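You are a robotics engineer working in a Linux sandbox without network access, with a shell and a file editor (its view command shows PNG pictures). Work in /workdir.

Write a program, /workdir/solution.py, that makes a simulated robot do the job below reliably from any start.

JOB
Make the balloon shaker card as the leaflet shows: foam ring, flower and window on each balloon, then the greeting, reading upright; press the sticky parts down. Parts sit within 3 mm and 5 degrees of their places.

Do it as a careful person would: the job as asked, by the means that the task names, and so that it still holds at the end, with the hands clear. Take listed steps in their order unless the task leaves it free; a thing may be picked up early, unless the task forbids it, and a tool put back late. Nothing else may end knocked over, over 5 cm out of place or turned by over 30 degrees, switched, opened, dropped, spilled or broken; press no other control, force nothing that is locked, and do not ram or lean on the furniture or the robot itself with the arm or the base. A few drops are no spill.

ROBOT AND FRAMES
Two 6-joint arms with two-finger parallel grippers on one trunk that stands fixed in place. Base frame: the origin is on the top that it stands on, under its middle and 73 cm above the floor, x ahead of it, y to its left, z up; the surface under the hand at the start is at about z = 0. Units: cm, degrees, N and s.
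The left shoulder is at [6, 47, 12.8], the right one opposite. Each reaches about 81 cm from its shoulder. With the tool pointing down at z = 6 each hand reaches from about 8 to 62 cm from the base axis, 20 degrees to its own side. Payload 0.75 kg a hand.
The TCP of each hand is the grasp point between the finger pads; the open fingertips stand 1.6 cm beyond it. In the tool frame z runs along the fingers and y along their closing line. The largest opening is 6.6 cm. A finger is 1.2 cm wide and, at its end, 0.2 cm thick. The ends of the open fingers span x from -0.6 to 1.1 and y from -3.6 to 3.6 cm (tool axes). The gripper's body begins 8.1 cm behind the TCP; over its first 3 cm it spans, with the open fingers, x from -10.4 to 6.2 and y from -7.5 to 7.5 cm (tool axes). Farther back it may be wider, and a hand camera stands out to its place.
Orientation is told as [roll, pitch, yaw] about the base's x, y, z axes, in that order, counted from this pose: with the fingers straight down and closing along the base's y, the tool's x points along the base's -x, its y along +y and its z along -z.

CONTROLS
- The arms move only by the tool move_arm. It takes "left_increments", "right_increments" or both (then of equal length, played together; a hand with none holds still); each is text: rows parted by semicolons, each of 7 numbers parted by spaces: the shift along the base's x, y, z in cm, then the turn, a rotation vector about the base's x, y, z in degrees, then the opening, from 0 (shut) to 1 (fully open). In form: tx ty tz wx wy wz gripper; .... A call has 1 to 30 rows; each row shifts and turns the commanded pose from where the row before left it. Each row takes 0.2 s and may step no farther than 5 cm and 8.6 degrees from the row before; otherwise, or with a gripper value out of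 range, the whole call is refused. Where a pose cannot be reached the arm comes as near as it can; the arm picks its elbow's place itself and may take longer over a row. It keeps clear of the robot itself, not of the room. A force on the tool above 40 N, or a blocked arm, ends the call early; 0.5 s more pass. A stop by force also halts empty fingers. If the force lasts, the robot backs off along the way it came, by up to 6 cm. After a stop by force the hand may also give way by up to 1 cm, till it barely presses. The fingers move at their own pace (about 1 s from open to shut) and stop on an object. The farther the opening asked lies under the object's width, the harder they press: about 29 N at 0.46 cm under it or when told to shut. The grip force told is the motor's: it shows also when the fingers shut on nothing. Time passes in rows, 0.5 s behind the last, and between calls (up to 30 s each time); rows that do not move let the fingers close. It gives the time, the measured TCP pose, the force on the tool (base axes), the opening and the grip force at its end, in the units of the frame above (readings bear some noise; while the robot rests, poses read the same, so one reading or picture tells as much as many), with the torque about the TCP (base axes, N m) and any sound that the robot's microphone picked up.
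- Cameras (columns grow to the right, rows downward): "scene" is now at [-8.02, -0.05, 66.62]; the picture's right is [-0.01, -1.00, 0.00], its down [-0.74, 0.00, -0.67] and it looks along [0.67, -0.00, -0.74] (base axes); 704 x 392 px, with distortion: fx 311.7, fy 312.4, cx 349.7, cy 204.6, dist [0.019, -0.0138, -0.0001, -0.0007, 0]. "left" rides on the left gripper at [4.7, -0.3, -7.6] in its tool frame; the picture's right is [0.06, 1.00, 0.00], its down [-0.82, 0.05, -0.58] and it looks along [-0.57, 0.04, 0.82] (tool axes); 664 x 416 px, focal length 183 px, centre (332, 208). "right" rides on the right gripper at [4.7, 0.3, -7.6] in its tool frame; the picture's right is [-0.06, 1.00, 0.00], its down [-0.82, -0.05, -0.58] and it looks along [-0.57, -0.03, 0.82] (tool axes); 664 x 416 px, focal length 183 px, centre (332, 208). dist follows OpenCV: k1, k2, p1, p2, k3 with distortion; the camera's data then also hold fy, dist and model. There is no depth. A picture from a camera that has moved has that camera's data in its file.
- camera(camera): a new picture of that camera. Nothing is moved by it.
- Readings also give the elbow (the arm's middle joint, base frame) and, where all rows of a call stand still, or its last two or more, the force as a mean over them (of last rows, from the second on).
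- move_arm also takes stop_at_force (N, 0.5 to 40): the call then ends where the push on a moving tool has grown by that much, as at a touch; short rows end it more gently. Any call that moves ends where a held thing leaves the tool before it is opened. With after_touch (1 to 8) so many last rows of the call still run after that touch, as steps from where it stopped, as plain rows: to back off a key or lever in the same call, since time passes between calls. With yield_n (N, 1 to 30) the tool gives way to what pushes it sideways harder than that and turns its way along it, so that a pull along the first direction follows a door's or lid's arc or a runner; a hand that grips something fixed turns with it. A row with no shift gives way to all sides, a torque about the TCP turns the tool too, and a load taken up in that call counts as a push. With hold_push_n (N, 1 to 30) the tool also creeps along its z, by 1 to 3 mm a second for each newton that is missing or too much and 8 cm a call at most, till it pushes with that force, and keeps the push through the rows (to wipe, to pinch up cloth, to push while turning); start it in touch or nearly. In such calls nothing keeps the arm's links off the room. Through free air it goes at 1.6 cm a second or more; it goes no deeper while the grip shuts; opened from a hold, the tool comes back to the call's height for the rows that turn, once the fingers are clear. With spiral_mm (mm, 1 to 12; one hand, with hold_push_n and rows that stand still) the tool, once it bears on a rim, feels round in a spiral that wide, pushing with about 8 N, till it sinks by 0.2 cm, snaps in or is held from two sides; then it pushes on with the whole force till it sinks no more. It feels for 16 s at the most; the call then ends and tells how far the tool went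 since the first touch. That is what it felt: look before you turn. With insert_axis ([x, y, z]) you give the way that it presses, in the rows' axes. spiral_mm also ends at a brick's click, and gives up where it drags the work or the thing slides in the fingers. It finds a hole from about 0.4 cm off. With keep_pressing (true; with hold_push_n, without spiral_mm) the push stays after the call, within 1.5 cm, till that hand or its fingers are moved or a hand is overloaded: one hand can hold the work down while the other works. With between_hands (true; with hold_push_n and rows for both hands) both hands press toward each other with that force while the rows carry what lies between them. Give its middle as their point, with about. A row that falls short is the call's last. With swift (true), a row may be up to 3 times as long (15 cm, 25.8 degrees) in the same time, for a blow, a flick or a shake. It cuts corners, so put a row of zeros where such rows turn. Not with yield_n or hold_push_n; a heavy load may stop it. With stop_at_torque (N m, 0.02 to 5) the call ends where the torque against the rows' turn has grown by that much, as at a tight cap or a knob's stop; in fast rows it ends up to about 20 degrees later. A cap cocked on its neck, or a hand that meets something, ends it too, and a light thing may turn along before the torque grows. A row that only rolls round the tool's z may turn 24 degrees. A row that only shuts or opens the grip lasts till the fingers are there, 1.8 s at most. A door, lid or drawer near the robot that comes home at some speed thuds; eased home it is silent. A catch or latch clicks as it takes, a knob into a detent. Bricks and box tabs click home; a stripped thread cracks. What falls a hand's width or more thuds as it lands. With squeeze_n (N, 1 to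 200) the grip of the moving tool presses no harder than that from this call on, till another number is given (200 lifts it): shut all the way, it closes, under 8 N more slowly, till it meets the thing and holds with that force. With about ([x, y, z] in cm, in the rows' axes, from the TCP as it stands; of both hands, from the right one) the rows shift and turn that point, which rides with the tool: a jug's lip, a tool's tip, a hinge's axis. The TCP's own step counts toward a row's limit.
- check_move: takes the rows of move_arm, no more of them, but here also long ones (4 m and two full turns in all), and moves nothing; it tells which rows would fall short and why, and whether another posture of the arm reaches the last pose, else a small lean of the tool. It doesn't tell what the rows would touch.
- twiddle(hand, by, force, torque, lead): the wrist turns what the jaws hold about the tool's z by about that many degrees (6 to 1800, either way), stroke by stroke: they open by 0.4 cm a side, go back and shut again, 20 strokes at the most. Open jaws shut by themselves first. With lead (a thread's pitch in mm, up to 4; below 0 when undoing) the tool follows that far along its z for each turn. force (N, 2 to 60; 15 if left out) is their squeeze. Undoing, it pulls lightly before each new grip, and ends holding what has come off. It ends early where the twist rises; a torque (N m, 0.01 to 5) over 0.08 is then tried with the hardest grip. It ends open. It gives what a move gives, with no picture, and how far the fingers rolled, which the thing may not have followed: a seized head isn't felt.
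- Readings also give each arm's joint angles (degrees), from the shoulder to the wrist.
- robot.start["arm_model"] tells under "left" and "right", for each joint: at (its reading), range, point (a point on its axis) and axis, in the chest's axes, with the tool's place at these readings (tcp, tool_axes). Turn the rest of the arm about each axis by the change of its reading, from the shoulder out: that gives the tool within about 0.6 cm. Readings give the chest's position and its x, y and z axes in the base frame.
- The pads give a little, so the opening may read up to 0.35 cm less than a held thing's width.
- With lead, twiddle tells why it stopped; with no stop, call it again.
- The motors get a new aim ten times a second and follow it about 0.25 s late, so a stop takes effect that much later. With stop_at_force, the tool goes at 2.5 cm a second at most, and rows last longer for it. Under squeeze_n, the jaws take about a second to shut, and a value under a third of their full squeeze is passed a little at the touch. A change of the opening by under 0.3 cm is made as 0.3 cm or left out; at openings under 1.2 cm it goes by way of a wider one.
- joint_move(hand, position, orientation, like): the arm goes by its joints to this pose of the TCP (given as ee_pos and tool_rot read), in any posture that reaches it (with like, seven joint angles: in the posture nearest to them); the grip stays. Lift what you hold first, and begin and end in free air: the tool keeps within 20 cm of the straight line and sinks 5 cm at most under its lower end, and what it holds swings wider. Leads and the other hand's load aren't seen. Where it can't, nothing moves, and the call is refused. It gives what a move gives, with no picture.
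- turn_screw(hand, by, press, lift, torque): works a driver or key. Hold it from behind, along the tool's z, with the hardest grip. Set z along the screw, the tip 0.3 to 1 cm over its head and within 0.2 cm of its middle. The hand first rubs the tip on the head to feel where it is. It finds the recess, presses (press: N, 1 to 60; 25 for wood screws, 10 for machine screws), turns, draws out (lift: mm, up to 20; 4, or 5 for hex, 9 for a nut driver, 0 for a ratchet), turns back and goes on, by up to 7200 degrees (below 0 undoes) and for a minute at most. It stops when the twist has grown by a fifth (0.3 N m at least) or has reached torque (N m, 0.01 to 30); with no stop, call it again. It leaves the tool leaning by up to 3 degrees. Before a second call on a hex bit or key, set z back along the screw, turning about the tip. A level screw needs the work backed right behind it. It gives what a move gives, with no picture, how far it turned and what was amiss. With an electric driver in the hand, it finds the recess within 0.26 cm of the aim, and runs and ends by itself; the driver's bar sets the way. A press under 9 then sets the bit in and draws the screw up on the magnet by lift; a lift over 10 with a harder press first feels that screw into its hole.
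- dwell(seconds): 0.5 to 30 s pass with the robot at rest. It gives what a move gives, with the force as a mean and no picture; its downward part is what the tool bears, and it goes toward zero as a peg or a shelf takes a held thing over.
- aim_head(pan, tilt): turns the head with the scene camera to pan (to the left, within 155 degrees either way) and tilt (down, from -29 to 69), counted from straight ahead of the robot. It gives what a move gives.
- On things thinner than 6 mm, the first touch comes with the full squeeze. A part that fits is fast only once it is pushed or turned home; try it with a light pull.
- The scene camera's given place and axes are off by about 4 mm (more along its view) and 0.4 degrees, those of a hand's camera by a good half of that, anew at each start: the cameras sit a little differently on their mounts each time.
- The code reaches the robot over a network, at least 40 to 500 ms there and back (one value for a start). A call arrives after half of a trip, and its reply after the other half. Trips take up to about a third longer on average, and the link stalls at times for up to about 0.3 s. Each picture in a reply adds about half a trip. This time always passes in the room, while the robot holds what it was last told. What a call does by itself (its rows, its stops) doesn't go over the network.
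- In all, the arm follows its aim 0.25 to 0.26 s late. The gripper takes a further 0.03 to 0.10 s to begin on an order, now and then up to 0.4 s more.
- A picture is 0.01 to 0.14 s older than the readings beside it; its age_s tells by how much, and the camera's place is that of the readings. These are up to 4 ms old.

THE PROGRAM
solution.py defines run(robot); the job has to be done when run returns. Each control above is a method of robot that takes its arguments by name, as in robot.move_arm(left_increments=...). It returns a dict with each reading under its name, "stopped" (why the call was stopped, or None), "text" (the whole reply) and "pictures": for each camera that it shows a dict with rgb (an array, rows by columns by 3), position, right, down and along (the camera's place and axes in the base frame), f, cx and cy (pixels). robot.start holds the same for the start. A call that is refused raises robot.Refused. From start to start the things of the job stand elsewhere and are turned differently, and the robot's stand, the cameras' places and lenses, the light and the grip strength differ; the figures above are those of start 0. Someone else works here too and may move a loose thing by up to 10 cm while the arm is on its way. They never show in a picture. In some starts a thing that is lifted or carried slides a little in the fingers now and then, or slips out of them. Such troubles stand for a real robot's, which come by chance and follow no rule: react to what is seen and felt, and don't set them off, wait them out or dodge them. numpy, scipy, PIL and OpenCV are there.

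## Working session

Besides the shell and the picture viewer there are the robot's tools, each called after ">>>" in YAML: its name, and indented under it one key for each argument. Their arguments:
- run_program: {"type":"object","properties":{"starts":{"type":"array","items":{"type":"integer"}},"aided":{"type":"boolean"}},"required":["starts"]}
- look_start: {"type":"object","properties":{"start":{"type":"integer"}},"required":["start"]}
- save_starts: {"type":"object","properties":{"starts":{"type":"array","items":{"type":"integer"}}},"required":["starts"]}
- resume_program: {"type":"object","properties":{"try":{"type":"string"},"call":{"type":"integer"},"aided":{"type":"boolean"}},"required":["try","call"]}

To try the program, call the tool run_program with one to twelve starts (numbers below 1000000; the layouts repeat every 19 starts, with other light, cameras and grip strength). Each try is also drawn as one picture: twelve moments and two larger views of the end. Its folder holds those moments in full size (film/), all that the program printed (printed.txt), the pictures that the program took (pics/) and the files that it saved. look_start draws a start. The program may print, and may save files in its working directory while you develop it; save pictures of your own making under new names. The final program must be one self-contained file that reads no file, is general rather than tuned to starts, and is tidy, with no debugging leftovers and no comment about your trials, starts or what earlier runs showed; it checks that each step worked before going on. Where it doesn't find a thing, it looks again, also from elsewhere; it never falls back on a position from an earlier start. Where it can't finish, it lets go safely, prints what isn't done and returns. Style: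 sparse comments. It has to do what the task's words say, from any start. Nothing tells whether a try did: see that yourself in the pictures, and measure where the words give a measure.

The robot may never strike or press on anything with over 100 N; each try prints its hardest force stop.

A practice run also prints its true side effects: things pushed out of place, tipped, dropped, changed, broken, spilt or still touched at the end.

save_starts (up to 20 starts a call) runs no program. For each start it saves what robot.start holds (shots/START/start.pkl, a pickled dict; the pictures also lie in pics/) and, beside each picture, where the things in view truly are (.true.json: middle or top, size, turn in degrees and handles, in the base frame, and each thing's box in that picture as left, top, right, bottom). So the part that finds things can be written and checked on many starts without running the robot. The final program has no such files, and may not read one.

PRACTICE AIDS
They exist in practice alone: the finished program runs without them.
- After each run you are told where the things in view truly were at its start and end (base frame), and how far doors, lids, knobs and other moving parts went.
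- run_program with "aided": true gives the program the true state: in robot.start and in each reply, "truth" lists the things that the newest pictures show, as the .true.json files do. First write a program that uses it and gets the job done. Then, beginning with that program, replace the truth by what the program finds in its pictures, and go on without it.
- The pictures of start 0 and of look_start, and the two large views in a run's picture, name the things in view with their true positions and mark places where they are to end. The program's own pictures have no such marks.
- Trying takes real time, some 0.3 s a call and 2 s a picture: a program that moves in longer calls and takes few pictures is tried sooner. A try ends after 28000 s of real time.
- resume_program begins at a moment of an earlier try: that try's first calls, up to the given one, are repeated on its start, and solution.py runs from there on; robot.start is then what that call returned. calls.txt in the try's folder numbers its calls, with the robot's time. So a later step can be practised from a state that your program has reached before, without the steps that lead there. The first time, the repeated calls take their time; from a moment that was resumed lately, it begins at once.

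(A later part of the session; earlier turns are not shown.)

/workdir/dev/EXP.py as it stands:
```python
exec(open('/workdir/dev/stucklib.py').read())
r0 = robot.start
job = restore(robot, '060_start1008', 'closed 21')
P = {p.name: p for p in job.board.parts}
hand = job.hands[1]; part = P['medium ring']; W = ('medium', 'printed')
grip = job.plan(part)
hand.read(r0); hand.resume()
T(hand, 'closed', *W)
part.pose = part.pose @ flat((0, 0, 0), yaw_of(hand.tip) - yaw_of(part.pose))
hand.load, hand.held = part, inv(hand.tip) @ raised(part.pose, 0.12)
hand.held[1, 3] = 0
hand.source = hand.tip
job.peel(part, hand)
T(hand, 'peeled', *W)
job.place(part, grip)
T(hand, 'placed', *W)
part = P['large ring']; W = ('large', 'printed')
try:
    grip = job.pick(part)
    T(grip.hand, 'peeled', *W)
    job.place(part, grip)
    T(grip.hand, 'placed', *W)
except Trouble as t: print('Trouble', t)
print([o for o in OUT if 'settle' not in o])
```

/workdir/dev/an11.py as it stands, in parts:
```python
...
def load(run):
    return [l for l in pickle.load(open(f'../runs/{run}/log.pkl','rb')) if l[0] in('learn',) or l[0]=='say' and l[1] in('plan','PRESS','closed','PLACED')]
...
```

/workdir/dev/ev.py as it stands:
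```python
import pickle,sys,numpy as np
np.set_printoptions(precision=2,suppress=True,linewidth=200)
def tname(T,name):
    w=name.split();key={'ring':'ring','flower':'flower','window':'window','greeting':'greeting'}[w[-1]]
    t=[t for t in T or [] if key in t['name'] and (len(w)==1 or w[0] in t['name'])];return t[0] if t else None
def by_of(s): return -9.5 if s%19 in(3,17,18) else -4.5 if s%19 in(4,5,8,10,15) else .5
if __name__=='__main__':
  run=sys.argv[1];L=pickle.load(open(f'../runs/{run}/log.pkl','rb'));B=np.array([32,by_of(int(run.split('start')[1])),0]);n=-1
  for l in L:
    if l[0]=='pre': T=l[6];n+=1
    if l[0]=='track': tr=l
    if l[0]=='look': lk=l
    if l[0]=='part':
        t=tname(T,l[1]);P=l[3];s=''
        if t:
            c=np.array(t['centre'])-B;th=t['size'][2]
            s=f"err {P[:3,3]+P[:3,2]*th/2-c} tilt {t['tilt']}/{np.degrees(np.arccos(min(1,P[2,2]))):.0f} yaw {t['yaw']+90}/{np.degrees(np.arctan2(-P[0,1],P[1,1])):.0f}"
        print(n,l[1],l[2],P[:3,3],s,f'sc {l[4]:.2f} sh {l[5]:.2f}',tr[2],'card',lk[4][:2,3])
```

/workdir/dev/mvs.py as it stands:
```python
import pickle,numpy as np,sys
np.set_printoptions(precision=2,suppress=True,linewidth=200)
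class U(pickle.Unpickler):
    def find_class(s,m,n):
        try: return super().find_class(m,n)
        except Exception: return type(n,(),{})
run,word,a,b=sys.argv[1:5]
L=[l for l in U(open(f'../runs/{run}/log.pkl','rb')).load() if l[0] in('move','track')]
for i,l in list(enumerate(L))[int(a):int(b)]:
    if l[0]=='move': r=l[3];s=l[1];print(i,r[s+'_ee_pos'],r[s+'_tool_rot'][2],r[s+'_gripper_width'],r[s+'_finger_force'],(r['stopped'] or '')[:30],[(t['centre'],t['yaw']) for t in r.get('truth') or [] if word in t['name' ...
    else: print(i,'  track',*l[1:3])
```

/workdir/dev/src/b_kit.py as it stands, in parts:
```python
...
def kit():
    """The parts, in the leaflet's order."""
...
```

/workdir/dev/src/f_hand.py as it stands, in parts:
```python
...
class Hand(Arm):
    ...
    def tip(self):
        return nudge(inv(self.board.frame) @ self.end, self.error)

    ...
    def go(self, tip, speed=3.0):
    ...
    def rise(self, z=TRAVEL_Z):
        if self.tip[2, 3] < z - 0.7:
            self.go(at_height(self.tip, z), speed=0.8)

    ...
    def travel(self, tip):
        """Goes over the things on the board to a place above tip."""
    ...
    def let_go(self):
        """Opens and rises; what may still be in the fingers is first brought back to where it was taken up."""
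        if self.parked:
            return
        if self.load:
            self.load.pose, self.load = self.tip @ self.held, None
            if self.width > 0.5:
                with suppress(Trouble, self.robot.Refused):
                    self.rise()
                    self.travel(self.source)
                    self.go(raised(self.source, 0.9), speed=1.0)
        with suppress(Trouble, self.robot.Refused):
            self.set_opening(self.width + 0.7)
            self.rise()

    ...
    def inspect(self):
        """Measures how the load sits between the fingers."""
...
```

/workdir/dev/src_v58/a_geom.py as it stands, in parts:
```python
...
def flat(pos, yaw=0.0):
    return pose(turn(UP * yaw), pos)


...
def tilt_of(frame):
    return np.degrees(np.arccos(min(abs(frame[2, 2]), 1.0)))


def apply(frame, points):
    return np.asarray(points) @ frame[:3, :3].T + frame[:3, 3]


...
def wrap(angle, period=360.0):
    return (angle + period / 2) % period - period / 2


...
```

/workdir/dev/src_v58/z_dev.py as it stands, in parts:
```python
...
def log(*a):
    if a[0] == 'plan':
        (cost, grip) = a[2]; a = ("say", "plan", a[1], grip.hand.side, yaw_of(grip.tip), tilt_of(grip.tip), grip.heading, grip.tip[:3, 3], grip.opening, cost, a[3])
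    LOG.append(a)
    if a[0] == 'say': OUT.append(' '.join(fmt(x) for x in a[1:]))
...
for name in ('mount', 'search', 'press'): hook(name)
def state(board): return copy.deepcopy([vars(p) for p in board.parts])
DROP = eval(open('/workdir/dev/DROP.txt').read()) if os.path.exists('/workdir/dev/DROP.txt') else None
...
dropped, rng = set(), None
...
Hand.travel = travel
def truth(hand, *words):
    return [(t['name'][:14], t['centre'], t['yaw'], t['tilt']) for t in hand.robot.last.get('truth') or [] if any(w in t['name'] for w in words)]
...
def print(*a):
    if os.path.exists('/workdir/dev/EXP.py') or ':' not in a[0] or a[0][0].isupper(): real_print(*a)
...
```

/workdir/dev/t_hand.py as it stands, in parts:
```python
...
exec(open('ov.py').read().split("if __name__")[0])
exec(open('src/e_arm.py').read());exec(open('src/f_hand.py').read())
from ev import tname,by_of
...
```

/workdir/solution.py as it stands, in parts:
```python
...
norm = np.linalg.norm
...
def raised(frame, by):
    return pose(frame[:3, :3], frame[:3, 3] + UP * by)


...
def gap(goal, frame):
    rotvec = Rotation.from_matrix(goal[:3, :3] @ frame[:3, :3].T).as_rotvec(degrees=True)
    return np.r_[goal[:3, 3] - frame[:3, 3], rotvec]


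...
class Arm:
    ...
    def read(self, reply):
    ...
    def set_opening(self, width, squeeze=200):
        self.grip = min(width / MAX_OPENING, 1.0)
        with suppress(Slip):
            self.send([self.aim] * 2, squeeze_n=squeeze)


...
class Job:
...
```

>>> resume_program:
  try: "058_start1008"
  call: 98
  aided: true

```text
start 1008: the program ran to its end; ended at 250 s after 41 calls; force stops 0; side effects: sc ring large is still touched; picture: runs/066_start1008/film.png
truly, at the start (base frame, cm): large sticky foam ring middle [33.5, 15.5, 2.9], turned -90.0 degrees; gold flower charm middle [25.5, 31.0, 2.8], turned -90.0 degrees; pink balloon window middle [33.5, -23.0, 2.7], turned -90.0 degrees; medium sticky foam ring middle [25.5, -14.5, 2.9], turned -90.0 degrees; purple flower charm middle [33.5, -30.0, 2.8], turned -90.0 degrees; teal balloon window middle [33.5, 24.0, 2.7], turned -90.0 degrees; small sticky foam ring middle [25.5, 23.0, 2.9], turned -90.0 degrees; red flower charm middle [33.5, 31.0, 2.8], turned -90.0 degrees; orange balloon window middle [33.5, -14.5, 2.7], turned -90.0 degrees; blue greeting strip middle [25.5, -25.7, 2.8], turned -90.0 degrees; printed balloon card middle [29.2, 0.5, 1.8], turned -90.0 degrees; shaker card board middle [32.0, 0.5, 1.4], turned -90.0 degrees; shaker card leaflet middle [58.3, -4.8, 13.3], turned -83.0 degrees
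truly, at the end (base frame, cm): large sticky foam ring middle [31.1, 5.8, 2.1], turned -90.0 degrees; gold flower charm middle [25.5, 31.0, 2.8], turned -90.0 degrees; pink balloon window middle [33.5, -23.0, 2.7], turned -90.0 degrees; medium sticky foam ring middle [32.2, -0.2, 2.1], turned -87.0 degrees; purple flower charm middle [33.5, -30.0, 2.8], turned -90.0 degrees; teal balloon window middle [33.5, 24.0, 2.7], turned -90.0 degrees; small sticky foam ring middle [25.5, 23.0, 2.9], turned -90.0 degrees; red flower charm middle [33.5, 31.0, 2.8], turned -90.0 degrees; orange balloon window middle [33.5, -14.5, 2.7], turned -90.0 degrees; blue greeting strip middle [25.5, -25.7, 2.8], turned -90.0 degrees; shaker card board middle [32.0, 0.5, 1.4], turned -90.0 degrees; printed balloon card middle [29.2, 0.5, 1.8], turned -90.0 degrees; shaker card leaflet middle [58.3, -4.8, 13.3], turned -83.0 degrees
closed w 4.54 f 1.3 tipz 1.97 off 0.00 [('medium', [32.3, -0.3, 2.1], -88.0, 0), ('printe', [29.2, 0.6, 1.8], -90.0, 0)]
peeled w 4.19 f 4.3 tipz 2.88 off 0.00 [('medium', [32.2, -0.3, 3.0], -88.0, 0), ('printe', [29.2, 0.5, 1.8], -90.0, 0)]
placed w 5.48 f 0.1 tipz 4.34 off 0.00 [('medium', [32.1, -0.2, 2.1], -88.0, 0), ('printe', [29.2, 0.5, 1.8], -90.0, 0)]
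Trouble it has slipped from the fingers
['plan medium ring right 67.50 0.00 0.03 [0.   0.   0.15] 6.00 0.00 1', 'peel 15 0.00', 'down [ 0.05  0.14  0.39  0.28 -1.09 -0.09]', 'down [ 0.05  0.14  0.38  0.27 -1.09 -0.1 ]', 'down [ 0.05  0.14  0.37  0.27 -1.09 -0.1 ]', 'down [ 0.05  0.14  0.37  0.27 -1.09 -0.1 ]', 'PLACED medium ring 0.04 0.00', 'plan large ring left -67.50 0.00 0.04 [0.   0.   0.15] 6.60 0.00 1', 'closed 5.37']
```

```bash
cd /workdir/dev; python3 mvs.py 066_start1008 medium 0 20 | cut -c1-150; python3 mvs.py 066_start1008 large 29 60 | cut -c1-150; grep settle ../runs/066_start1008/say.txt | head -12
```

```text
0   track [194.  60.  94.] [141  42  94]
1 [32.68, -0.55, 3.53] 65.9 4.19 5.7  [([32.3, -0.3, 2.1], -88.0), ([29.2, 0.6, 1.8], -90.0)]
2 [32.68, -0.54, 3.54] 65.9 3.75 13.2 stopped in row 3 (right hand): [([32.3, -0.3, 2.1], -88.0), ([29.2, 0.6, 1.8], -90.0)]
3 [32.67, -0.5, 4.44] 65.9 4.19 4.3  [([32.2, -0.3, 3.0], -88.0), ([29.2, 0.5, 1.8], -90.0)]
4   track [238.  61.  97.] [168  43  94]
5   track [238.  61.  96.] [165  44  94]
6 [32.54, -0.42, 4.46] 65.9 4.19 3.6  [([32.1, -0.2, 3.0], -88.0), ([29.2, 0.5, 1.8], -90.0)]
7   track [236.  61.  98.] [166  44  95]
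8 [32.65, -0.37, 4.39] 66.3 4.19 4.4  [([32.2, -0.1, 2.9], -88.0), ([29.2, 0.5, 1.8], -90.0)]
9 [32.53, -0.31, 4.37] 66.2 4.19 4.1  [([32.1, -0.1, 2.9], -88.0), ([29.2, 0.5, 1.8], -90.0)]
10 [32.51, -0.49, 3.64] 66.0 4.19 4.0  [([32.1, -0.3, 2.2], -88.0), ([29.2, 0.5, 1.8], -90.0)]
11   track [198.  59.  93.] [135  43  92]
12   track [199.  59.  93.] [138  43  92]
13   track [200.  59.  93.] [139  43  91]
14   track [199.  59.  93.] [138  42  92]
15 [32.48, -0.54, 3.68] 66.0 5.48 0.0  [([32.1, -0.2, 2.1], -88.0), ([29.2, 0.5, 1.8], -90.0)]
16 [32.37, -0.45, 5.91] 66.0 5.48 0.1  [([32.1, -0.2, 2.1], -88.0), ([29.2, 0.5, 1.8], -90.0)]
17   track [351.  71. 115.] [236  38 115]
18   track [350.  71. 115.] [241  41 115]
19 [32.44, -0.32, 7.83] 66.0 5.48 0.1  [([32.1, -0.2, 2.1], -88.0), ([29.2, 0.5, 1.8], -90.0)]
29 [31.01, 5.33, 3.95] -67.0 6.59 0.0  [([31.1, 5.9, 2.1], -90.0), ([29.2, 0.5, 1.8], -90.0)]
30 [30.99, 5.38, 3.47] -67.0 6.59 0.0  [([31.1, 5.9, 2.1], -90.0), ([29.2, 0.5, 1.8], -90.0)]
31 [30.99, 5.42, 3.5] -67.0 5.37 0.8 stopped in row 2 (left hand):  [([31.1, 5.9, 2.1], -90.0), ([29.2, 0.5, 1.8], -90.0)]
32 [31.0, 5.47, 3.5] -66.9 4.83 16.4  [([31.1, 5.9, 2.1], -90.0), ([29.2, 0.5, 1.8], -90.0)]
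33 [31.0, 5.5, 3.5] -67.0 4.97 2.5 stopped in row 1 (left hand):  [([31.1, 5.9, 2.1], -90.0), ([29.2, 0.5, 1.8], -90.0)]
34 [31.01, 5.51, 3.51] -66.8 4.91 2.2 stopped in row 2 (left hand):  [([31.1, 5.9, 2.1], -90.0), ([29.2, 0.6, 1.8], -90.0)]
35   track [215.  58. 130.] [156   6 129]
  settle [-0.12  0.06 -0.    0.24 -0.64 -0.02] 0.14
  settle [ 0.02 -0.03 -0.    0.   -0.97 -0.02] 0.16
  settle [ 0.07  0.12  0.    0.05 -1.05  0.09] 0.43
  settle [-0.06  0.06  0.   -0.3  -0.66 -0.32] 0.35
  settle [ 0.07 -0.01  0.   -0.47 -1.02 -0.22] 0.33
  settle [ 0.06  0.14  0.    0.31 -1.08 -0.01] -0.39
  settle [ 0.05  0.14  0.    0.28 -1.09 -0.09] -0.39
  settle [ 0.05  0.14  0.    0.27 -1.09 -0.1 ] -0.38
  settle [ 0.05  0.14  0.    0.27 -1.09 -0.1 ] -0.37
  settle [-0.01  0.03 -0.    0.08 -0.06  0.29] 0.87
  settle [ 0.07 -0.01  0.    0.05 -0.2   0.28] 0.42
  settle [ 0.05 -0.    0.   -0.07 -0.17  0.26] -0.06
```

```bash
cd /workdir/dev; python3 mvs.py 064_start1008 medium 20 60 | cut -c1-150; python3 - <<'E'
import pickle,numpy as np
np.set_printoptions(precision=2,suppress=True,linewidth=200)
class U(pickle.Unpickler):
    def find_class(s,m,n):
        try: return super().find_class(m,n)
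        except Exception: return type(n,(),{})
L=U(open(f'../runs/064_start1008/log.pkl','rb')).load()
for l in [l for l in L if l[0] in('pre','look')][-5:]:
    print(l[0], l[3][:3,3] if l[0]=='pre' else (l[2][:3,3],l[3]))
E
```

```text
20 [30.51, -6.57, 15.69] 65.9 5.54 0.2  [([32.1, -0.2, 2.3], -88.0), ([29.0, 0.7, 2.1], -90.0)]
21 [30.61, 3.92, 11.89] -90.0 4.83 0.1  [([32.1, -0.2, 2.3], -88.0), ([29.0, 0.7, 2.1], -90.0)]
22 [30.61, 3.91, 11.91] -90.0 6.59 0.1  [([32.1, -0.2, 2.3], -88.0), ([29.0, 0.7, 2.1], -90.0)]
23   track [826.  81. 169.] [222  44 167]
24 [31.61, -0.46, 7.38] -89.4 6.59 0.0  [([32.1, -0.2, 2.3], -88.0), ([29.0, 0.7, 2.1], -90.0)]
25 [31.97, -0.78, 5.51] -89.5 6.59 0.0  [([32.1, -0.2, 2.3], -88.0), ([29.0, 0.7, 2.1], -90.0)]
26 [31.98, -0.78, 5.51] -89.5 4.0 0.1  [([32.1, -0.2, 2.3], -88.0), ([29.0, 0.7, 2.1], -90.0)]
27   track [263.  30.  85.] [112  13  61]
28 [31.88, -0.59, 4.13] -89.5 4.0 0.1  [([32.1, -0.2, 2.3], -88.0), ([29.0, 0.7, 2.1], -90.0)]
29 [31.89, -0.57, 4.08] -89.5 4.0 0.1  [([32.1, -0.2, 2.3], -88.0), ([29.0, 0.7, 2.0], -90.0)]
30 [31.86, -0.47, 4.12] -89.5 4.02 0.1  [([32.0, -0.1, 2.3], -88.0), ([28.9, 0.8, 2.1], -90.0)]
31 [31.95, -0.48, 5.82] -89.6 4.0 0.1  [([32.0, -0.1, 2.4], -88.0), ([28.9, 0.8, 2.1], -90.0)]
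32   track [641.  90.   0.] [396  89   0]
pre [-0.9   7.68 19.66]
look (array([-1.09,  4.01,  9.99]), array([-0.21,  0.35, -0.33,  0.88, -2.15, -0.36]))
pre [-0.04  3.78 12.65]
look (array([ 0.21, -0.71,  3.72]), array([-0.24,  0.45, -0.18,  1.05, -2.45, -0.36]))
pre [ -5.26 -43.21  32.44]
```

```bash
cd /workdir/dev; python3 - <<'E'
def sub(f,a,b):
    s=open(f).read(); assert s.count(a)==1,(f,a,s.count(a)); open(f,'w').write(s.replace(a,b))
sub('src/f_hand.py','''            if self.width > 0.5:
''','''            if self.width > 0.5 and norm(gap(self.source, self.tip)[:3]) > 1.5:
''')
sub('src/z_dev.py','''def truth(hand''','''if os.path.exists('/workdir/dev/AMISS.txt'):
    real_place = Job.place
    def place(self, part, grip):
        global rng
        rng = rng or np.random.default_rng(int(abs(self.robot.start['left_ee_pos'][1]) * 1000))
        hand = grip.hand
        if part.name not in dropped:
            dropped.add(part.name)
            if rng.random() < (0.8 if part.sticky else 0.4):
                a, r, h = rng.uniform(0, 6.28), rng.uniform(0.15, 0.5), rng.uniform(0.8, 3.5)
                home = self.board.home(part); tip = home @ grip.tip
                tip[:3, 3] += home[:3, 3] - (tip @ hand.held)[:3, 3] + [r * np.cos(a), r * np.sin(a), 0]
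                hand.rise(); hand.travel(tip); hand.inspect()
                hand.go(raised(tip, h), speed=1.0)
                log('say', 'DROPPED', part.name, r, h)
                hand.set_opening(hand.width + 0.9); hand.inspect()
        return real_place(self, part, grip)
    Job.place = place
def truth(hand''')
sub('src/z_dev.py','''cv2''' if False else '''def state(board)''','''def state(board)''')
E
rm EXP.py; touch AMISS.txt; sed -i 's/\[1, 95\]/[1, 85]/' src/f_hand.py; cat src/[a-z]_*.py > ../solution.py; python3 -m py_compile ../solution.py
```

```text
(no output)
```

>>> run_program:
  starts: [401,402,403,404,405,406,407,408,409,410]
  aided: true

```text
start 401: the program ran to its end; ended at 1550 s after 661 calls; force stops 0; side effects: none; picture: runs/067_start401/film.png
truly, at the start (base frame, cm): large sticky foam ring middle [33.5, 15.5, 2.9], turned -90.0 degrees; gold flower charm middle [25.5, 31.0, 2.8], turned -90.0 degrees; pink balloon window middle [33.5, -23.0, 2.7], turned -90.0 degrees; medium sticky foam ring middle [25.5, -14.5, 2.9], turned -90.0 degrees; purple flower charm middle [33.5, -30.0, 2.8], turned -90.0 degrees; teal balloon window middle [33.5, 24.0, 2.7], turned -90.0 degrees; small sticky foam ring middle [25.5, 23.0, 2.9], turned -90.0 degrees; red flower charm middle [33.5, 31.0, 2.8], turned -90.0 degrees; orange balloon window middle [33.5, -14.5, 2.7], turned -90.0 degrees; blue greeting strip middle [25.5, -25.7, 2.8], turned -90.0 degrees; printed balloon card middle [29.2, 0.5, 1.8], turned -90.0 degrees; shaker card board middle [32.0, 0.5, 1.4], turned -90.0 degrees; shaker card leaflet middle [59.0, 8.0, 13.3], turned -82.0 degrees
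truly, at the end (base frame, cm): large sticky foam ring middle [31.1, 5.8, 2.1], turned -92.0 degrees; gold flower charm middle [31.1, 5.9, 2.0], turned -90.0 degrees; pink balloon window middle [31.2, 5.8, 2.4], turned -89.0 degrees; medium sticky foam ring middle [32.1, -0.3, 2.1], turned -99.0 degrees; purple flower charm middle [32.1, -0.2, 2.0], turned -90.0 degrees; teal balloon window middle [32.1, -0.1, 2.4], turned -93.0 degrees; small sticky foam ring middle [30.8, -5.3, 2.1], turned -91.0 degrees; red flower charm middle [30.7, -5.3, 2.0], turned 180.0 degrees; orange balloon window middle [30.7, -5.3, 2.4], turned -88.0 degrees; blue greeting strip middle [24.8, 0.5, 2.0], turned -90.0 degrees; yellow t-shirt middle [33.5, 51.6, 2.8], its own corners (two of the hem, then the upper outer ends) [[39.8, 49.8, 0.2], [36.9, 58.5, 0.2], [33.9, 61.2, 0.1], [37.9, 43.4, 0.1]], the middle of its top edge [23.5, 53.7, 0.2], 21% lying open
The card is finished.

start 402: the program ran to its end; ended at 987 s after 472 calls; force stops 0; side effects: none; picture: runs/067_start402/film.png
truly, at the start (base frame, cm): large sticky foam ring middle [33.5, 5.5, 2.9], turned -90.0 degrees; gold flower charm middle [25.5, 21.0, 2.8], turned -90.0 degrees; pink balloon window middle [33.5, -33.0, 2.7], turned -90.0 degrees; medium sticky foam ring middle [25.5, -24.5, 2.9], turned -90.0 degrees; purple flower charm middle [33.5, -40.0, 2.8], turned -90.0 degrees; teal balloon window middle [33.5, 14.0, 2.7], turned -90.0 degrees; small sticky foam ring middle [25.5, 13.0, 2.9], turned -90.0 degrees; red flower charm middle [33.5, 21.0, 2.8], turned -90.0 degrees; orange balloon window middle [33.5, -24.5, 2.7], turned -90.0 degrees; blue greeting strip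 middle [25.5, -35.7, 2.8], turned -90.0 degrees; yellow t-shirt middle [33.5, 41.6, 2.8], its own corners (two of the hem, then the upper outer ends) [[39.8, 39.8, 0.2], [36.9, 48.5, 0.2], [33.9, 51.2, 0.1], [37.9, 33.4, 0.1]], the middle of its top edge [23.5, 43.7, 0.2], 21% lying open; printed balloon card middle [29.2, -9.5, 1.8], turned -90.0 degrees; shaker card board middle [32.0, -9.5, 1.4], turned -90.0 degrees; shaker card leaflet middle [59.2, -4.3, 13.3], turned -93.0 degrees; die sandwich leaflet middle [60.9, 78.6, 13.3], turned -90.0 degrees
truly, at the end (base frame, cm): large sticky foam ring middle [31.8, -3.9, 2.3], turned -108.0 degrees; gold flower charm middle [25.5, 21.0, 2.8], turned -90.0 degrees; pink balloon window middle [33.5, -33.0, 2.7], turned -90.0 degrees; medium sticky foam ring middle [32.2, -10.0, 2.2], turned -98.0 degrees; purple flower charm middle [33.5, -40.0, 2.8], turned -90.0 degrees; teal balloon window middle [33.5, 14.0, 2.7], turned -90.0 degrees; small sticky foam ring middle [31.6, -15.2, 2.1], turned -96.0 degrees; red flower charm middle [33.5, 21.0, 2.8], turned -90.0 degrees; orange balloon window middle [33.5, -24.5, 2.7], turned -90.0 degrees; blue greeting strip middle [25.5, -35.7, 2.8], turned -90.0 degrees; yellow t-shirt middle [33.5, 41.6, 2.8], its own corners (two of the hem, then the upper outer ends) [[39.8, 39.8, 0.2], [36.9, 48.5, 0.2], [33.9, 51.2, 0.1], [37.9, 33.4, 0.1]], the middle of its top edge [23.5, 43.7, 0.2], 21% lying open; printed balloon card middle [29.6, -9.1, 1.9], turned -93.0 degrees; shaker card board middle [32.0, -9.5, 1.4], turned -90.0 degrees
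Stopped: the small ring could not be mounted
Not in place: medium ring, small ring, gold flower, purple flower, red flower, pink window, teal window, orange window, greeting

start 403: the program ran to its end; ended at 1486 s after 579 calls; force stops 0; side effects: none; picture: runs/067_start403/film.png
truly, at the start (base frame, cm): large sticky foam ring middle [33.5, 10.5, 2.9], turned -90.0 degrees; gold flower charm middle [25.5, 26.0, 2.8], turned -90.0 degrees; pink balloon window middle [33.5, -28.0, 2.7], turned -90.0 degrees; medium sticky foam ring middle [25.5, -19.5, 2.9], turned -90.0 degrees; purple flower charm middle [33.5, -35.0, 2.8], turned -90.0 degrees; teal balloon window middle [33.5, 19.0, 2.7], turned -90.0 degrees; small sticky foam ring middle [25.5, 18.0, 2.9], turned -90.0 degrees; red flower charm middle [33.5, 26.0, 2.8], turned -90.0 degrees; orange balloon window middle [33.5, -19.5, 2.7], turned -90.0 degrees; blue greeting strip middle [25.5, -30.7, 2.8], turned -90.0 degrees; printed balloon card middle [29.2, -4.5, 1.8], turned -90.0 degrees; shaker card board middle [32.0, -4.5, 1.4], turned -90.0 degrees; shaker card leaflet middle [57.6, -2.0, 13.3], turned -94.0 degrees
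truly, at the end (base frame, cm): large sticky foam ring middle [31.1, 1.0, 2.1], turned -90.0 degrees; gold flower charm middle [31.4, 0.7, 2.0], turned -90.0 degrees; pink balloon window middle [31.1, 0.9, 2.4], turned 0.0 degrees; medium sticky foam ring middle [32.1, -5.2, 2.1], turned -86.0 degrees; purple flower charm middle [32.1, -5.2, 2.0], turned -90.0 degrees; teal balloon window middle [32.1, -5.2, 2.4], turned -91.0 degrees; small sticky foam ring middle [30.8, -10.4, 2.2], turned -91.0 degrees; red flower charm middle [30.7, -10.3, 2.0], turned -90.0 degrees; orange balloon window middle [30.8, -10.3, 2.5], turned -88.0 degrees; blue greeting strip middle [24.8, -4.5, 2.0], turned -90.0 degrees; yellow t-shirt middle [33.5, 46.6, 2.8], its own corners (two of the hem, then the upper outer ends) [[39.8, 44.8, 0.2], [36.9, 53.5, 0.2], [33.9, 56.2, 0.1], [37.9, 38.4, 0.1]], the middle of its top edge [23.5, 48.7, 0.2], 21% lying open; printed balloon card middle [29.2, -4.5, 1.8], turned -90.0 degrees; shaker card board middle [32.0, -4.5, 1.4], turned -90.0 degrees
The card is finished.

start 404: the program ran to its end; ended at 1322 s after 561 calls; force stops 0; side effects: none; picture: runs/067_start404/film.png
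truly, at the start (base frame, cm): large sticky foam ring middle [33.5, 10.5, 2.9], turned -90.0 degrees; gold flower charm middle [25.5, 26.0, 2.8], turned -90.0 degrees; pink balloon window middle [33.5, -28.0, 2.7], turned -90.0 degrees; medium sticky foam ring middle [25.5, -19.5, 2.9], turned -90.0 degrees; purple flower charm middle [33.5, -35.0, 2.8], turned -90.0 degrees; teal balloon window middle [33.5, 19.0, 2.7], turned -90.0 degrees; small sticky foam ring middle [25.5, 18.0, 2.9], turned -90.0 degrees; red flower charm middle [33.5, 26.0, 2.8], turned -90.0 degrees; orange balloon window middle [33.5, -19.5, 2.7], turned -90.0 degrees; blue greeting strip middle [25.5, -30.7, 2.8], turned -90.0 degrees; printed balloon card middle [29.2, -4.5, 1.8], turned -90.0 degrees; shaker card board middle [32.0, -4.5, 1.4], turned -90.0 degrees; shaker card leaflet middle [59.9, -2.3, 13.3], turned -94.0 degrees; yellow t-shirt middle [33.5, 46.6, 2.8], its own corners (two of the hem, then the upper outer ends) [[39.8, 44.8, 0.2], [36.9, 53.5, 0.2], [33.9, 56.2, 0.1], [37.9, 38.4, 0.1]], the middle of its top edge [23.5, 48.7, 0.2], 21% lying open
truly, at the end (base frame, cm): large sticky foam ring middle [31.2, 0.9, 2.1], turned -91.0 degrees; gold flower charm middle [31.1, 0.8, 2.0], turned -91.0 degrees; pink balloon window middle [31.2, 0.9, 2.4], turned -89.0 degrees; medium sticky foam ring middle [32.1, -5.5, 2.1], turned -90.0 degrees; purple flower charm middle [32.1, -5.3, 2.0], turned -90.0 degrees; teal balloon window middle [32.1, -5.1, 2.4], turned -48.0 degrees; small sticky foam ring middle [30.7, -10.4, 2.1], turned -90.0 degrees; red flower charm middle [30.7, -10.4, 2.0], turned -90.0 degrees; orange balloon window middle [30.7, -10.3,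 2.4], turned -133.0 degrees; blue greeting strip middle [24.8, -4.5, 2.0], turned -90.0 degrees; yellow t-shirt middle [33.5, 46.6, 2.8], its own corners (two of the hem, then the upper outer ends) [[39.8, 44.8, 0.2], [36.9, 53.5, 0.2], [33.9, 56.2, 0.1], [37.9, 38.4, 0.1]], the middle of its top edge [23.5, 48.7, 0.2], 21% lying open; printed balloon card middle [29.2, -4.5, 1.8], turned -90.0 degrees; shaker card board middle [32.0, -4.5, 1.4], turned -90.0 degrees
The card is finished.

start 405: the program ran to its end; ended at 1461 s after 622 calls; force stops 0; side effects: none; picture: runs/067_start405/film.png
truly, at the start (base frame, cm): large sticky foam ring middle [33.5, 15.5, 2.9], turned -90.0 degrees; gold flower charm middle [25.5, 31.0, 2.8], turned -90.0 degrees; pink balloon window middle [33.5, -23.0, 2.7], turned -90.0 degrees; medium sticky foam ring middle [25.5, -14.5, 2.9], turned -90.0 degrees; purple flower charm middle [33.5, -30.0, 2.8], turned -90.0 degrees; teal balloon window middle [33.5, 24.0, 2.7], turned -90.0 degrees; small sticky foam ring middle [25.5, 23.0, 2.9], turned -90.0 degrees; red flower charm middle [33.5, 31.0, 2.8], turned -90.0 degrees; orange balloon window middle [33.5, -14.5, 2.7], turned -90.0 degrees; blue greeting strip middle [25.5, -25.7, 2.8], turned -90.0 degrees; printed balloon card middle [29.2, 0.5, 1.8], turned -90.0 degrees; shaker card board middle [32.0, 0.5, 1.4], turned -90.0 degrees; shaker card leaflet middle [60.3, -2.6, 13.3], turned -92.0 degrees; yellow t-shirt middle [33.5, 51.6, 2.8], its own corners (two of the hem, then the upper outer ends) [[39.8, 49.8, 0.2], [36.9, 58.5, 0.2], [33.9, 61.2, 0.1], [37.9, 43.4, 0.1]], the middle of its top edge [23.5, 53.7, 0.2], 21% lying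 open
truly, at the end (base frame, cm): large sticky foam ring middle [31.3, 5.8, 2.1], turned -91.0 degrees; gold flower charm middle [31.0, 5.8, 2.0], turned -89.0 degrees; pink balloon window middle [31.2, 5.8, 2.4], turned -89.0 degrees; medium sticky foam ring middle [32.1, -0.6, 2.1], turned -87.0 degrees; purple flower charm middle [32.0, -0.3, 2.0], turned -89.0 degrees; teal balloon window middle [32.1, -0.3, 2.4], turned -6.0 degrees; small sticky foam ring middle [30.6, -5.5, 2.1], turned -106.0 degrees; red flower charm middle [30.7, -6.0, 2.0], turned 172.0 degrees; orange balloon window middle [30.6, -5.4, 2.4], turned -88.0 degrees; blue greeting strip middle [24.8, 0.5, 2.0], turned -90.0 degrees; yellow t-shirt middle [33.5, 51.6, 2.8], its own corners (two of the hem, then the upper outer ends) [[39.8, 49.8, 0.2], [36.9, 58.5, 0.2], [33.9, 61.2, 0.1], [37.9, 43.4, 0.1]], the middle of its top edge [23.5, 53.7, 0.2], 21% lying open
Not in place: red flower

start 406: the program ran to its end; ended at 1417 s after 598 calls; force stops 0; side effects: none; picture: runs/067_start406/film.png
truly, at the start (base frame, cm): large sticky foam ring middle [33.5, 15.5, 2.9], turned -90.0 degrees; gold flower charm middle [25.5, 31.0, 2.8], turned -90.0 degrees; pink balloon window middle [33.5, -23.0, 2.7], turned -90.0 degrees; medium sticky foam ring middle [25.5, -14.5, 2.9], turned -90.0 degrees; purple flower charm middle [33.5, -30.0, 2.8], turned -90.0 degrees; teal balloon window middle [33.5, 24.0, 2.7], turned -90.0 degrees; small sticky foam ring middle [25.5, 23.0, 2.9], turned -90.0 degrees; red flower charm middle [33.5, 31.0, 2.8], turned -90.0 degrees; orange balloon window middle [33.5, -14.5, 2.7], turned -90.0 degrees; blue greeting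 strip middle [25.5, -25.7, 2.8], turned -90.0 degrees; printed balloon card middle [29.2, 0.5, 1.8], turned -90.0 degrees; shaker card board middle [32.0, 0.5, 1.4], turned -90.0 degrees; shaker card leaflet middle [59.3, 6.3, 13.3], turned -91.0 degrees
truly, at the end (base frame, cm): large sticky foam ring middle [31.1, 5.7, 2.1], turned -89.0 degrees; gold flower charm middle [31.2, 5.9, 2.0], turned -90.0 degrees; pink balloon window middle [31.2, 5.7, 2.4], turned -89.0 degrees; medium sticky foam ring middle [32.1, -0.2, 2.1], turned -89.0 degrees; purple flower charm middle [32.1, -0.3, 2.0], turned -90.0 degrees; teal balloon window middle [31.9, -0.2, 2.4], turned -92.0 degrees; small sticky foam ring middle [30.7, -5.3, 2.1], turned -89.0 degrees; red flower charm middle [30.7, -5.4, 2.0], turned -90.0 degrees; orange balloon window middle [30.6, -5.3, 2.4], turned -44.0 degrees; blue greeting strip middle [24.8, 0.6, 2.0], turned -91.0 degrees; yellow t-shirt middle [33.5, 51.6, 2.8], its own corners (two of the hem, then the upper outer ends) [[39.8, 49.8, 0.2], [36.9, 58.5, 0.2], [33.9, 61.2, 0.1], [37.9, 43.4, 0.1]], the middle of its top edge [23.5, 53.7, 0.2], 21% lying open
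The card is finished.

start 407: the program ran to its end; ended at 1488 s after 614 calls; force stops 0; side effects: none; picture: runs/067_start407/film.png
truly, at the start (base frame, cm): large sticky foam ring middle [33.5, 10.5, 2.9], turned -90.0 degrees; gold flower charm middle [25.5, 26.0, 2.8], turned -90.0 degrees; pink balloon window middle [33.5, -28.0, 2.7], turned -90.0 degrees; medium sticky foam ring middle [25.5, -19.5, 2.9], turned -90.0 degrees; purple flower charm middle [33.5, -35.0, 2.8], turned -90.0 degrees; teal balloon window middle [33.5, 19.0, 2.7], turned -90.0 degrees; small sticky foam ring middle [25.5, 18.0, 2.9], turned -90.0 degrees; red flower charm middle [33.5, 26.0, 2.8], turned -90.0 degrees; orange balloon window middle [33.5, -19.5, 2.7], turned -90.0 degrees; blue greeting strip middle [25.5, -30.7, 2.8], turned -90.0 degrees; printed balloon card middle [29.2, -4.5, 1.8], turned -90.0 degrees; shaker card board middle [32.0, -4.5, 1.4], turned -90.0 degrees; shaker card leaflet middle [59.0, -6.6, 13.3], turned -97.0 degrees
truly, at the end (base frame, cm): large sticky foam ring middle [31.1, 0.6, 2.1], turned -84.0 degrees; gold flower charm middle [31.2, 0.8, 2.0], turned -90.0 degrees; pink balloon window middle [31.2, 0.8, 2.4], turned -44.0 degrees; medium sticky foam ring middle [32.0, -5.3, 2.1], turned -89.0 degrees; purple flower charm middle [32.2, -5.2, 2.0], turned -45.0 degrees; teal balloon window middle [32.2, -5.2, 2.4], turned -91.0 degrees; small sticky foam ring middle [30.8, -10.3, 2.1], turned -101.0 degrees; red flower charm middle [30.7, -10.4, 2.0], turned -91.0 degrees; orange balloon window middle [30.8, -10.4, 2.4], turned -87.0 degrees; blue greeting strip middle [24.8, -4.7, 2.0],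 turned -90.0 degrees; yellow t-shirt middle [33.5, 46.6, 2.8], its own corners (two of the hem, then the upper outer ends) [[39.8, 44.8, 0.2], [36.9, 53.5, 0.2], [33.9, 56.2, 0.1], [37.9, 38.4, 0.1]], the middle of its top edge [23.5, 48.7, 0.2], 21% lying open; printed balloon card middle [29.2, -4.5, 1.8], turned -90.0 degrees; shaker card board middle [32.0, -4.5, 1.4], turned -90.0 degrees
The card is finished.

start 408: the program ran to its end; ended at 1531 s after 598 calls; force stops 0; side effects: none; picture: runs/067_start408/film.png
truly, at the start (base frame, cm): large sticky foam ring middle [33.5, 15.5, 2.9], turned -90.0 degrees; gold flower charm middle [25.5, 31.0, 2.8], turned -90.0 degrees; pink balloon window middle [33.5, -23.0, 2.7], turned -90.0 degrees; medium sticky foam ring middle [25.5, -14.5, 2.9], turned -90.0 degrees; purple flower charm middle [33.5, -30.0, 2.8], turned -90.0 degrees; teal balloon window middle [33.5, 24.0, 2.7], turned -90.0 degrees; small sticky foam ring middle [25.5, 23.0, 2.9], turned -90.0 degrees; red flower charm middle [33.5, 31.0, 2.8], turned -90.0 degrees; orange balloon window middle [33.5, -14.5, 2.7], turned -90.0 degrees; blue greeting strip middle [25.5, -25.7, 2.8], turned -90.0 degrees; printed balloon card middle [29.2, 0.5, 1.8], turned -90.0 degrees; shaker card board middle [32.0, 0.5, 1.4], turned -90.0 degrees; shaker card leaflet middle [59.8, 0.5, 13.3], turned -85.0 degrees
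truly, at the end (base frame, cm): large sticky foam ring middle [31.2, 5.7, 2.1], turned -104.0 degrees; gold flower charm middle [31.1, 5.9, 2.0], turned -135.0 degrees; pink balloon window middle [31.3, 5.9, 2.4], turned -89.0 degrees; medium sticky foam ring middle [32.2, -0.2, 2.1], turned -97.0 degrees; purple flower charm middle [32.1, -0.3, 2.0], turned -90.0 degrees; teal balloon window middle [32.1, -0.5, 2.4], turned -92.0 degrees; small sticky foam ring middle [30.6, -5.4, 2.1], turned -94.0 degrees; red flower charm middle [30.7, -5.4, 2.0], turned -91.0 degrees; orange balloon window middle [30.8, -5.4, 2.4], turned -88.0 degrees; blue greeting strip middle [24.8, 0.4, 2.0], turned -90.0 degrees; yellow t-shirt middle [33.5, 51.6, 2.8], its own corners (two of the hem, then the upper outer ends) [[39.8, 49.8, 0.2], [36.9, 58.5, 0.2], [33.9, 61.2, 0.1], [37.9, 43.4, 0.1]], the middle of its top edge [23.5, 53.7, 0.2], 21% lying open
The card is finished.

start 409: the program ran to its end; ended at 1453 s after 642 calls; force stops 0; side effects: none; picture: runs/067_start409/film.png
truly, at the start (base frame, cm): large sticky foam ring middle [33.5, 10.5, 2.9], turned -90.0 degrees; gold flower charm middle [25.5, 26.0, 2.8], turned -90.0 degrees; pink balloon window middle [33.5, -28.0, 2.7], turned -90.0 degrees; medium sticky foam ring middle [25.5, -19.5, 2.9], turned -90.0 degrees; purple flower charm middle [33.5, -35.0, 2.8], turned -90.0 degrees; teal balloon window middle [33.5, 19.0, 2.7], turned -90.0 degrees; small sticky foam ring middle [25.5, 18.0, 2.9], turned -90.0 degrees; red flower charm middle [33.5, 26.0, 2.8], turned -90.0 degrees; orange balloon window middle [33.5, -19.5, 2.7], turned -90.0 degrees; blue greeting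 strip middle [25.5, -30.7, 2.8], turned -90.0 degrees; printed balloon card middle [29.2, -4.5, 1.8], turned -90.0 degrees; shaker card board middle [32.0, -4.5, 1.4], turned -90.0 degrees; shaker card leaflet middle [60.1, 2.3, 13.3], turned -93.0 degrees
truly, at the end (base frame, cm): large sticky foam ring middle [31.2, 0.9, 2.1], turned -92.0 degrees; gold flower charm middle [31.2, 0.9, 2.0], turned -90.0 degrees; pink balloon window middle [31.2, 0.9, 2.4], turned -44.0 degrees; medium sticky foam ring middle [32.1, -5.3, 2.1], turned -90.0 degrees; purple flower charm middle [32.1, -5.3, 2.0], turned -90.0 degrees; teal balloon window middle [32.0, -5.1, 2.4], turned -107.0 degrees; small sticky foam ring middle [30.7, -10.2, 2.1], turned -91.0 degrees; red flower charm middle [30.8, -10.4, 2.0], turned -90.0 degrees; orange balloon window middle [30.8, -10.2, 2.4], turned -88.0 degrees; blue greeting strip middle [24.8, -4.6, 2.0], turned -90.0 degrees; yellow t-shirt middle [33.5, 46.6, 2.8], its own corners (two of the hem, then the upper outer ends) [[39.8, 44.8, 0.2], [36.9, 53.5, 0.2], [33.9, 56.2, 0.1], [37.9, 38.4, 0.1]], the middle of its top edge [23.5, 48.7, 0.2], 21% lying open; printed balloon card middle [29.2, -4.5, 1.8], turned -90.0 degrees; shaker card board middle [32.0, -4.5, 1.4], turned -90.0 degrees
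The card is finished.

start 410: the program ran to its end; ended at 1226 s after 550 calls; force stops 0; side effects: none; picture: runs/067_start410/film.png
truly, at the start (base frame, cm): large sticky foam ring middle [33.5, 15.5, 2.9], turned -90.0 degrees; gold flower charm middle [25.5, 31.0, 2.8], turned -90.0 degrees; pink balloon window middle [33.5, -23.0, 2.7], turned -90.0 degrees; medium sticky foam ring middle [25.5, -14.5, 2.9], turned -90.0 degrees; purple flower charm middle [33.5, -30.0, 2.8], turned -90.0 degrees; teal balloon window middle [33.5, 24.0, 2.7], turned -90.0 degrees; small sticky foam ring middle [25.5, 23.0, 2.9], turned -90.0 degrees; red flower charm middle [33.5, 31.0, 2.8], turned -90.0 degrees; orange balloon window middle [33.5, -14.5, 2.7], turned -90.0 degrees; blue greeting strip middle [25.5, -25.7, 2.8], turned -90.0 degrees; printed balloon card middle [29.2, 0.5, 1.8], turned -90.0 degrees; shaker card board middle [32.0, 0.5, 1.4], turned -90.0 degrees; shaker card leaflet middle [59.3, -5.4, 13.3], turned -95.0 degrees
truly, at the end (base frame, cm): large sticky foam ring middle [31.1, 5.8, 2.1], turned -94.0 degrees; gold flower charm middle [31.2, 5.8, 2.0], turned -92.0 degrees; pink balloon window middle [31.2, 5.8, 2.4], turned -128.0 degrees; medium sticky foam ring middle [32.1, -0.2, 2.1], turned -89.0 degrees; purple flower charm middle [32.1, -0.2, 2.0], turned -88.0 degrees; teal balloon window middle [32.3, -0.3, 2.4], turned -92.0 degrees; small sticky foam ring middle [30.0, -5.5, 2.1], turned -90.0 degrees; red flower charm middle [30.6, -5.5, 2.0], turned -91.0 degrees; orange balloon window middle [30.8, -5.5, 2.4], turned -88.0 degrees; blue greeting strip middle [24.8, 0.4, 2.0], turned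 -90.0 degrees; yellow t-shirt middle [33.5, 51.6, 2.8], its own corners (two of the hem, then the upper outer ends) [[39.8, 49.8, 0.2], [36.9, 58.5, 0.2], [33.9, 61.2, 0.1], [37.9, 43.4, 0.1]], the middle of its top edge [23.5, 53.7, 0.2], 21% lying open
The card is finished.
```

```bash
cd /workdir/dev; cat > tl.py <<'E'
import pickle,numpy as np,sys
np.set_printoptions(precision=2,suppress=True,linewidth=200)
def log(*a):pass
for f in('a_geom','b_kit'): exec(open(f'src/{f}.py').read())
from ev import tname
K={p.name:p for p in kit()}
class U(pickle.Unpickler):
    def find_class(s,m,n):
        try: return super().find_class(m,n)
        except Exception: return type(n,(),{})
run,name=sys.argv[1:3]; a,b=(int(x) for x in (sys.argv[3:5] or (0,999)))
L=U(open(f'../runs/{run}/log.pkl','rb')).load(); p=K[name]; card=None; n=-1; cur=None; last=None
def rel(T):
    global card
    c=[t for t in T or [] if 'printed' in t['name']]; card=c[0] if c else card
    t=tname(T,name)
    return t and card and np.r_[(np.array(t['centre'])-apply(flat(card['centre'],card['yaw']+90),p.place))[:2],t['centre'][2],t['tilt'],card['centre'][2]].round(2)
for l in L:
    if l[0]=='pre': n+=1; tr=rel(l[6])
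    if l[0]=='look': ec=l[4]
    if not a<=n<=b: continue
    if l[0]=='say' and str(l[1]).startswith('=='): cur=l[1]; name in cur and print(cur)
    if l[0]=='part' and l[1]==name:
        print(f'  v{n}',l[2],'est',np.r_[(l[3][:3,3]-apply(ec,p.place))[:2],l[3][2,3],round(tilt_of(l[3]))],f'sh {l[5]:.2f} true',tr)
    if l[0]=='say' and cur and name in cur and l[1] in('TROUBLE','DROPPED','peel','PRESS','closed','card offset'): print('  ',*[round(x,2) if isinstance(x,float) else x for x in l[1:]])
E
python3 tl.py 067_start410 'small ring'; echo; python3 tl.py 067_start405 'medium ring'
```

```text
== mount small ring 137
  v35 lie est [-5.16 28.25  2.6   0.  ] sh 0.61 true [-5.2 28.3  2.9  0.   1.8]
  v36 lie est [-5.16 28.24  2.6   0.  ] sh 0.62 true [-5.2 28.3  2.9  0.   1.8]
   closed 3.76
  v37 held est [-5.13 28.25  6.07  0.  ] sh 0.85 true [-5.2 28.3  6.4  0.   1.8]
  v38 held est [-0.13 -0.    5.38  1.  ] sh 0.70 true [-0.1  0.   5.7  1.   1.8]
   DROPPED small ring 0.17 2.3
   TROUBLE small ring it has slipped from the fingers
== search small ring 160
  v41 astray est [-0.07 -0.08  1.8   0.  ] sh 0.61 true [-0.1  0.   2.1  0.   1.8]
== mount small ring 168
== press small ring 168
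  v42 lie est [-0.04 -0.09  1.8   0.  ] sh 0.47 true [-0.1  0.   2.1  0.   1.8]
   PRESS small ring 19.5
  v45 lie est [-0.07 -0.08  1.8   0.  ] sh 0.59 true [-0.1 -0.1  2.1  0.   1.8]

== mount medium ring 38
  v10 lie est [ -6.6  -14.31   2.6    0.  ] sh 0.58 true [ -6.6 -14.3   2.9   0.    1.8]
  v11 lie est [ -6.6 -14.3   2.6   0. ] sh 0.67 true [ -6.6 -14.3   2.9   0.    1.8]
   closed 4.51
  v12 held est [ -6.74 -14.21   5.83   2.  ] sh 0.73 true [ -6.7 -14.2   6.    0.    1.8]
  v13 held est [-0.12  0.13  5.79  3.  ] sh 0.47 true [-0.1  0.2  6.   0.   1.8]
   DROPPED medium ring 0.26 2.37
   TROUBLE medium ring it has slipped from the fingers
== search medium ring 64
  v16 astray est [-0.06  0.21  1.95  8.  ] sh 0.55 true [0.  0.2 2.1 0.  1.8]
== mount medium ring 69
  v17 astray est [-0.06  0.2   1.97  8.  ] sh 0.59 true [0.  0.2 2.1 0.  1.8]
  v18 astray est [-0.08  0.12  1.8   0.  ] sh 0.49 true [0.  0.2 2.1 0.  1.8]
   closed 4.51
  v19 held est [0.13 0.   2.59 3.  ] sh 0.60 true [0.1 0.1 2.8 1.  1.8]
   peel 15 0.0
  v20 held est [-0.18  0.21  5.56 11.  ] sh 0.41 true [-0.1  0.3  5.8  8.   1.8]
  v21 held est [ 0.1   0.12  2.72 11.  ] sh 0.59 true [0.1 0.2 3.  8.  1.8]
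  v22 held est [-0.02 -0.01  2.54 11.  ] sh 0.66 true [ 0.  -0.   2.8  9.   1.8]
  v23 lie est [-0.04 -0.07  1.8   0.  ] sh 0.56 true [ 0.  -0.   2.1  0.   1.8]
== press medium ring 97
  v24 lie est [-0.04 -0.08  1.8   0.  ] sh 0.50 true [ 0.  -0.   2.1  0.   1.8]
   PRESS medium ring 20.29
  v46 lie est [-0.04 -0.1   1.8   0.  ] sh 0.58 true [-0.1 -0.1  2.1  0.   1.8]
```

```bash
cd /workdir/dev; cat > mvd.py <<'E'
# when did already-mounted parts move (relative to the card)?
import pickle,numpy as np,sys
np.set_printoptions(precision=2,suppress=True,linewidth=200)
def log(*a):pass
for f in('a_geom','b_kit'): exec(open(f'src/{f}.py').read())
from ev import tname
K={p.name:p for p in kit()}
class U(pickle.Unpickler):
    def find_class(s,m,n):
        try: return super().find_class(m,n)
        except Exception: return type(n,(),{})
for run in sys.argv[1:]:
    L=U(open(f'../runs/{run}/log.pkl','rb')).load(); card=None; n=-1; cur=''; seen={}; said=''; print(run)
    for l in L:
        if l[0]=='say' and str(l[1]).startswith('=='): cur=l[1]
        if l[0]=='say' and l[1] in('TROUBLE','DROPPED','peel','PRESS','closed','PLACED','down','plan'): said=l[1]
        if l[0]!='pre': continue
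        n+=1; T=l[6] or []
        c=[t for t in T if 'printed' in t['name']]
        if not c: continue
        if card and norm(np.subtract(c[0]['centre'],card['centre']))>0.19: print('  v',n,'CARD',c[0]['centre'],c[0]['yaw'],cur,said)
        card=c[0]
        for name,p in K.items():
            t=tname(T,name)
            if not t: continue
            r=np.r_[(np.array(t['centre'])-apply(flat(card['centre'],card['yaw']+90),p.place))[:2],t['centre'][2]-card['centre'][2],t['yaw']]
            if name in seen and name not in cur and (norm((r-seen[name])[:3])>0.16 or abs(wrap(r[3]-seen[name][3]))>2) and norm(seen[name][:2])<1: print('  v',n,name,seen[name],'->',r,cur,said)
            seen[name]=r
E
python3 mvd.py 067_start4{01,03,04,05,06,07,08,09,10}
```

```text
067_start401
067_start403
067_start404
  v 92 medium ring [  0.   -0.1   0.3 -90. ] -> [  0.   -0.2   1.3 -90. ] == mount teal window 373 closed
  v 93 medium ring [  0.   -0.2   1.3 -90. ] -> [  0.   -0.2   0.3 -90. ] == mount teal window 373 peel
067_start405
  v 97 medium ring [ -0.1  -0.    0.3 -89. ] -> [ -0.1  -0.4   0.3 -87. ] == mount teal window 407 closed
  v 112 red flower [  0.   -0.2   0.2 179. ] -> [   0.2   -0.1    1.2 -174. ] == mount orange window 480 closed
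  v 113 red flower [   0.2   -0.1    1.2 -174. ] -> [  0.1  -0.5   4.2 171. ] == mount orange window 480 peel
  v 114 red flower [  0.1  -0.5   4.2 171. ] -> [  0.2  -0.7   1.1 171. ] == mount orange window 480 peel
  v 115 red flower [  0.2  -0.7   1.1 171. ] -> [  0.1  -0.7   0.6 171. ] == mount orange window 480 peel
  v 116 red flower [  0.1  -0.7   0.6 171. ] -> [  0.1  -0.6   0.2 171. ] == mount orange window 480 down
067_start406
067_start407
  v 11 CARD [29.2, -4.5, 2.3] -90.0 == mount large ring 37 closed
  v 12 CARD [29.3, -4.3, 1.9] -91.0 == mount large ring 37 peel
  v 18 CARD [29.3, -4.5, 1.9] -91.0 == mount medium ring 102 plan
  v 27 large ring [ -0.19  -0.06   0.4  -85.  ] -> [ -0.1  -0.2   0.3 -85. ] == mount small ring 137 plan
067_start408
067_start409
067_start410
  v 69 small ring [ -0.1  -0.1   0.3 -90. ] -> [ -0.1  -0.1   1.6 -88. ] == mount red flower 276 closed
  v 70 small ring [ -0.1  -0.1   1.6 -88. ] -> [ -0.7  -0.1   1.  -91. ] == mount red flower 276 peel
  v 71 small ring [ -0.7  -0.1   1.  -91. ] -> [ -0.7  -0.2   0.7 -91. ] == mount red flower 276 peel
  v 72 small ring [ -0.7  -0.2   0.7 -91. ] -> [ -0.8  -0.2   2.6 -90. ] == mount red flower 276 down
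  v 73 small ring [ -0.8  -0.2   2.6 -90. ] -> [ -0.7  -0.2   0.3 -90. ] == search red flower 302 TROUBLE
```

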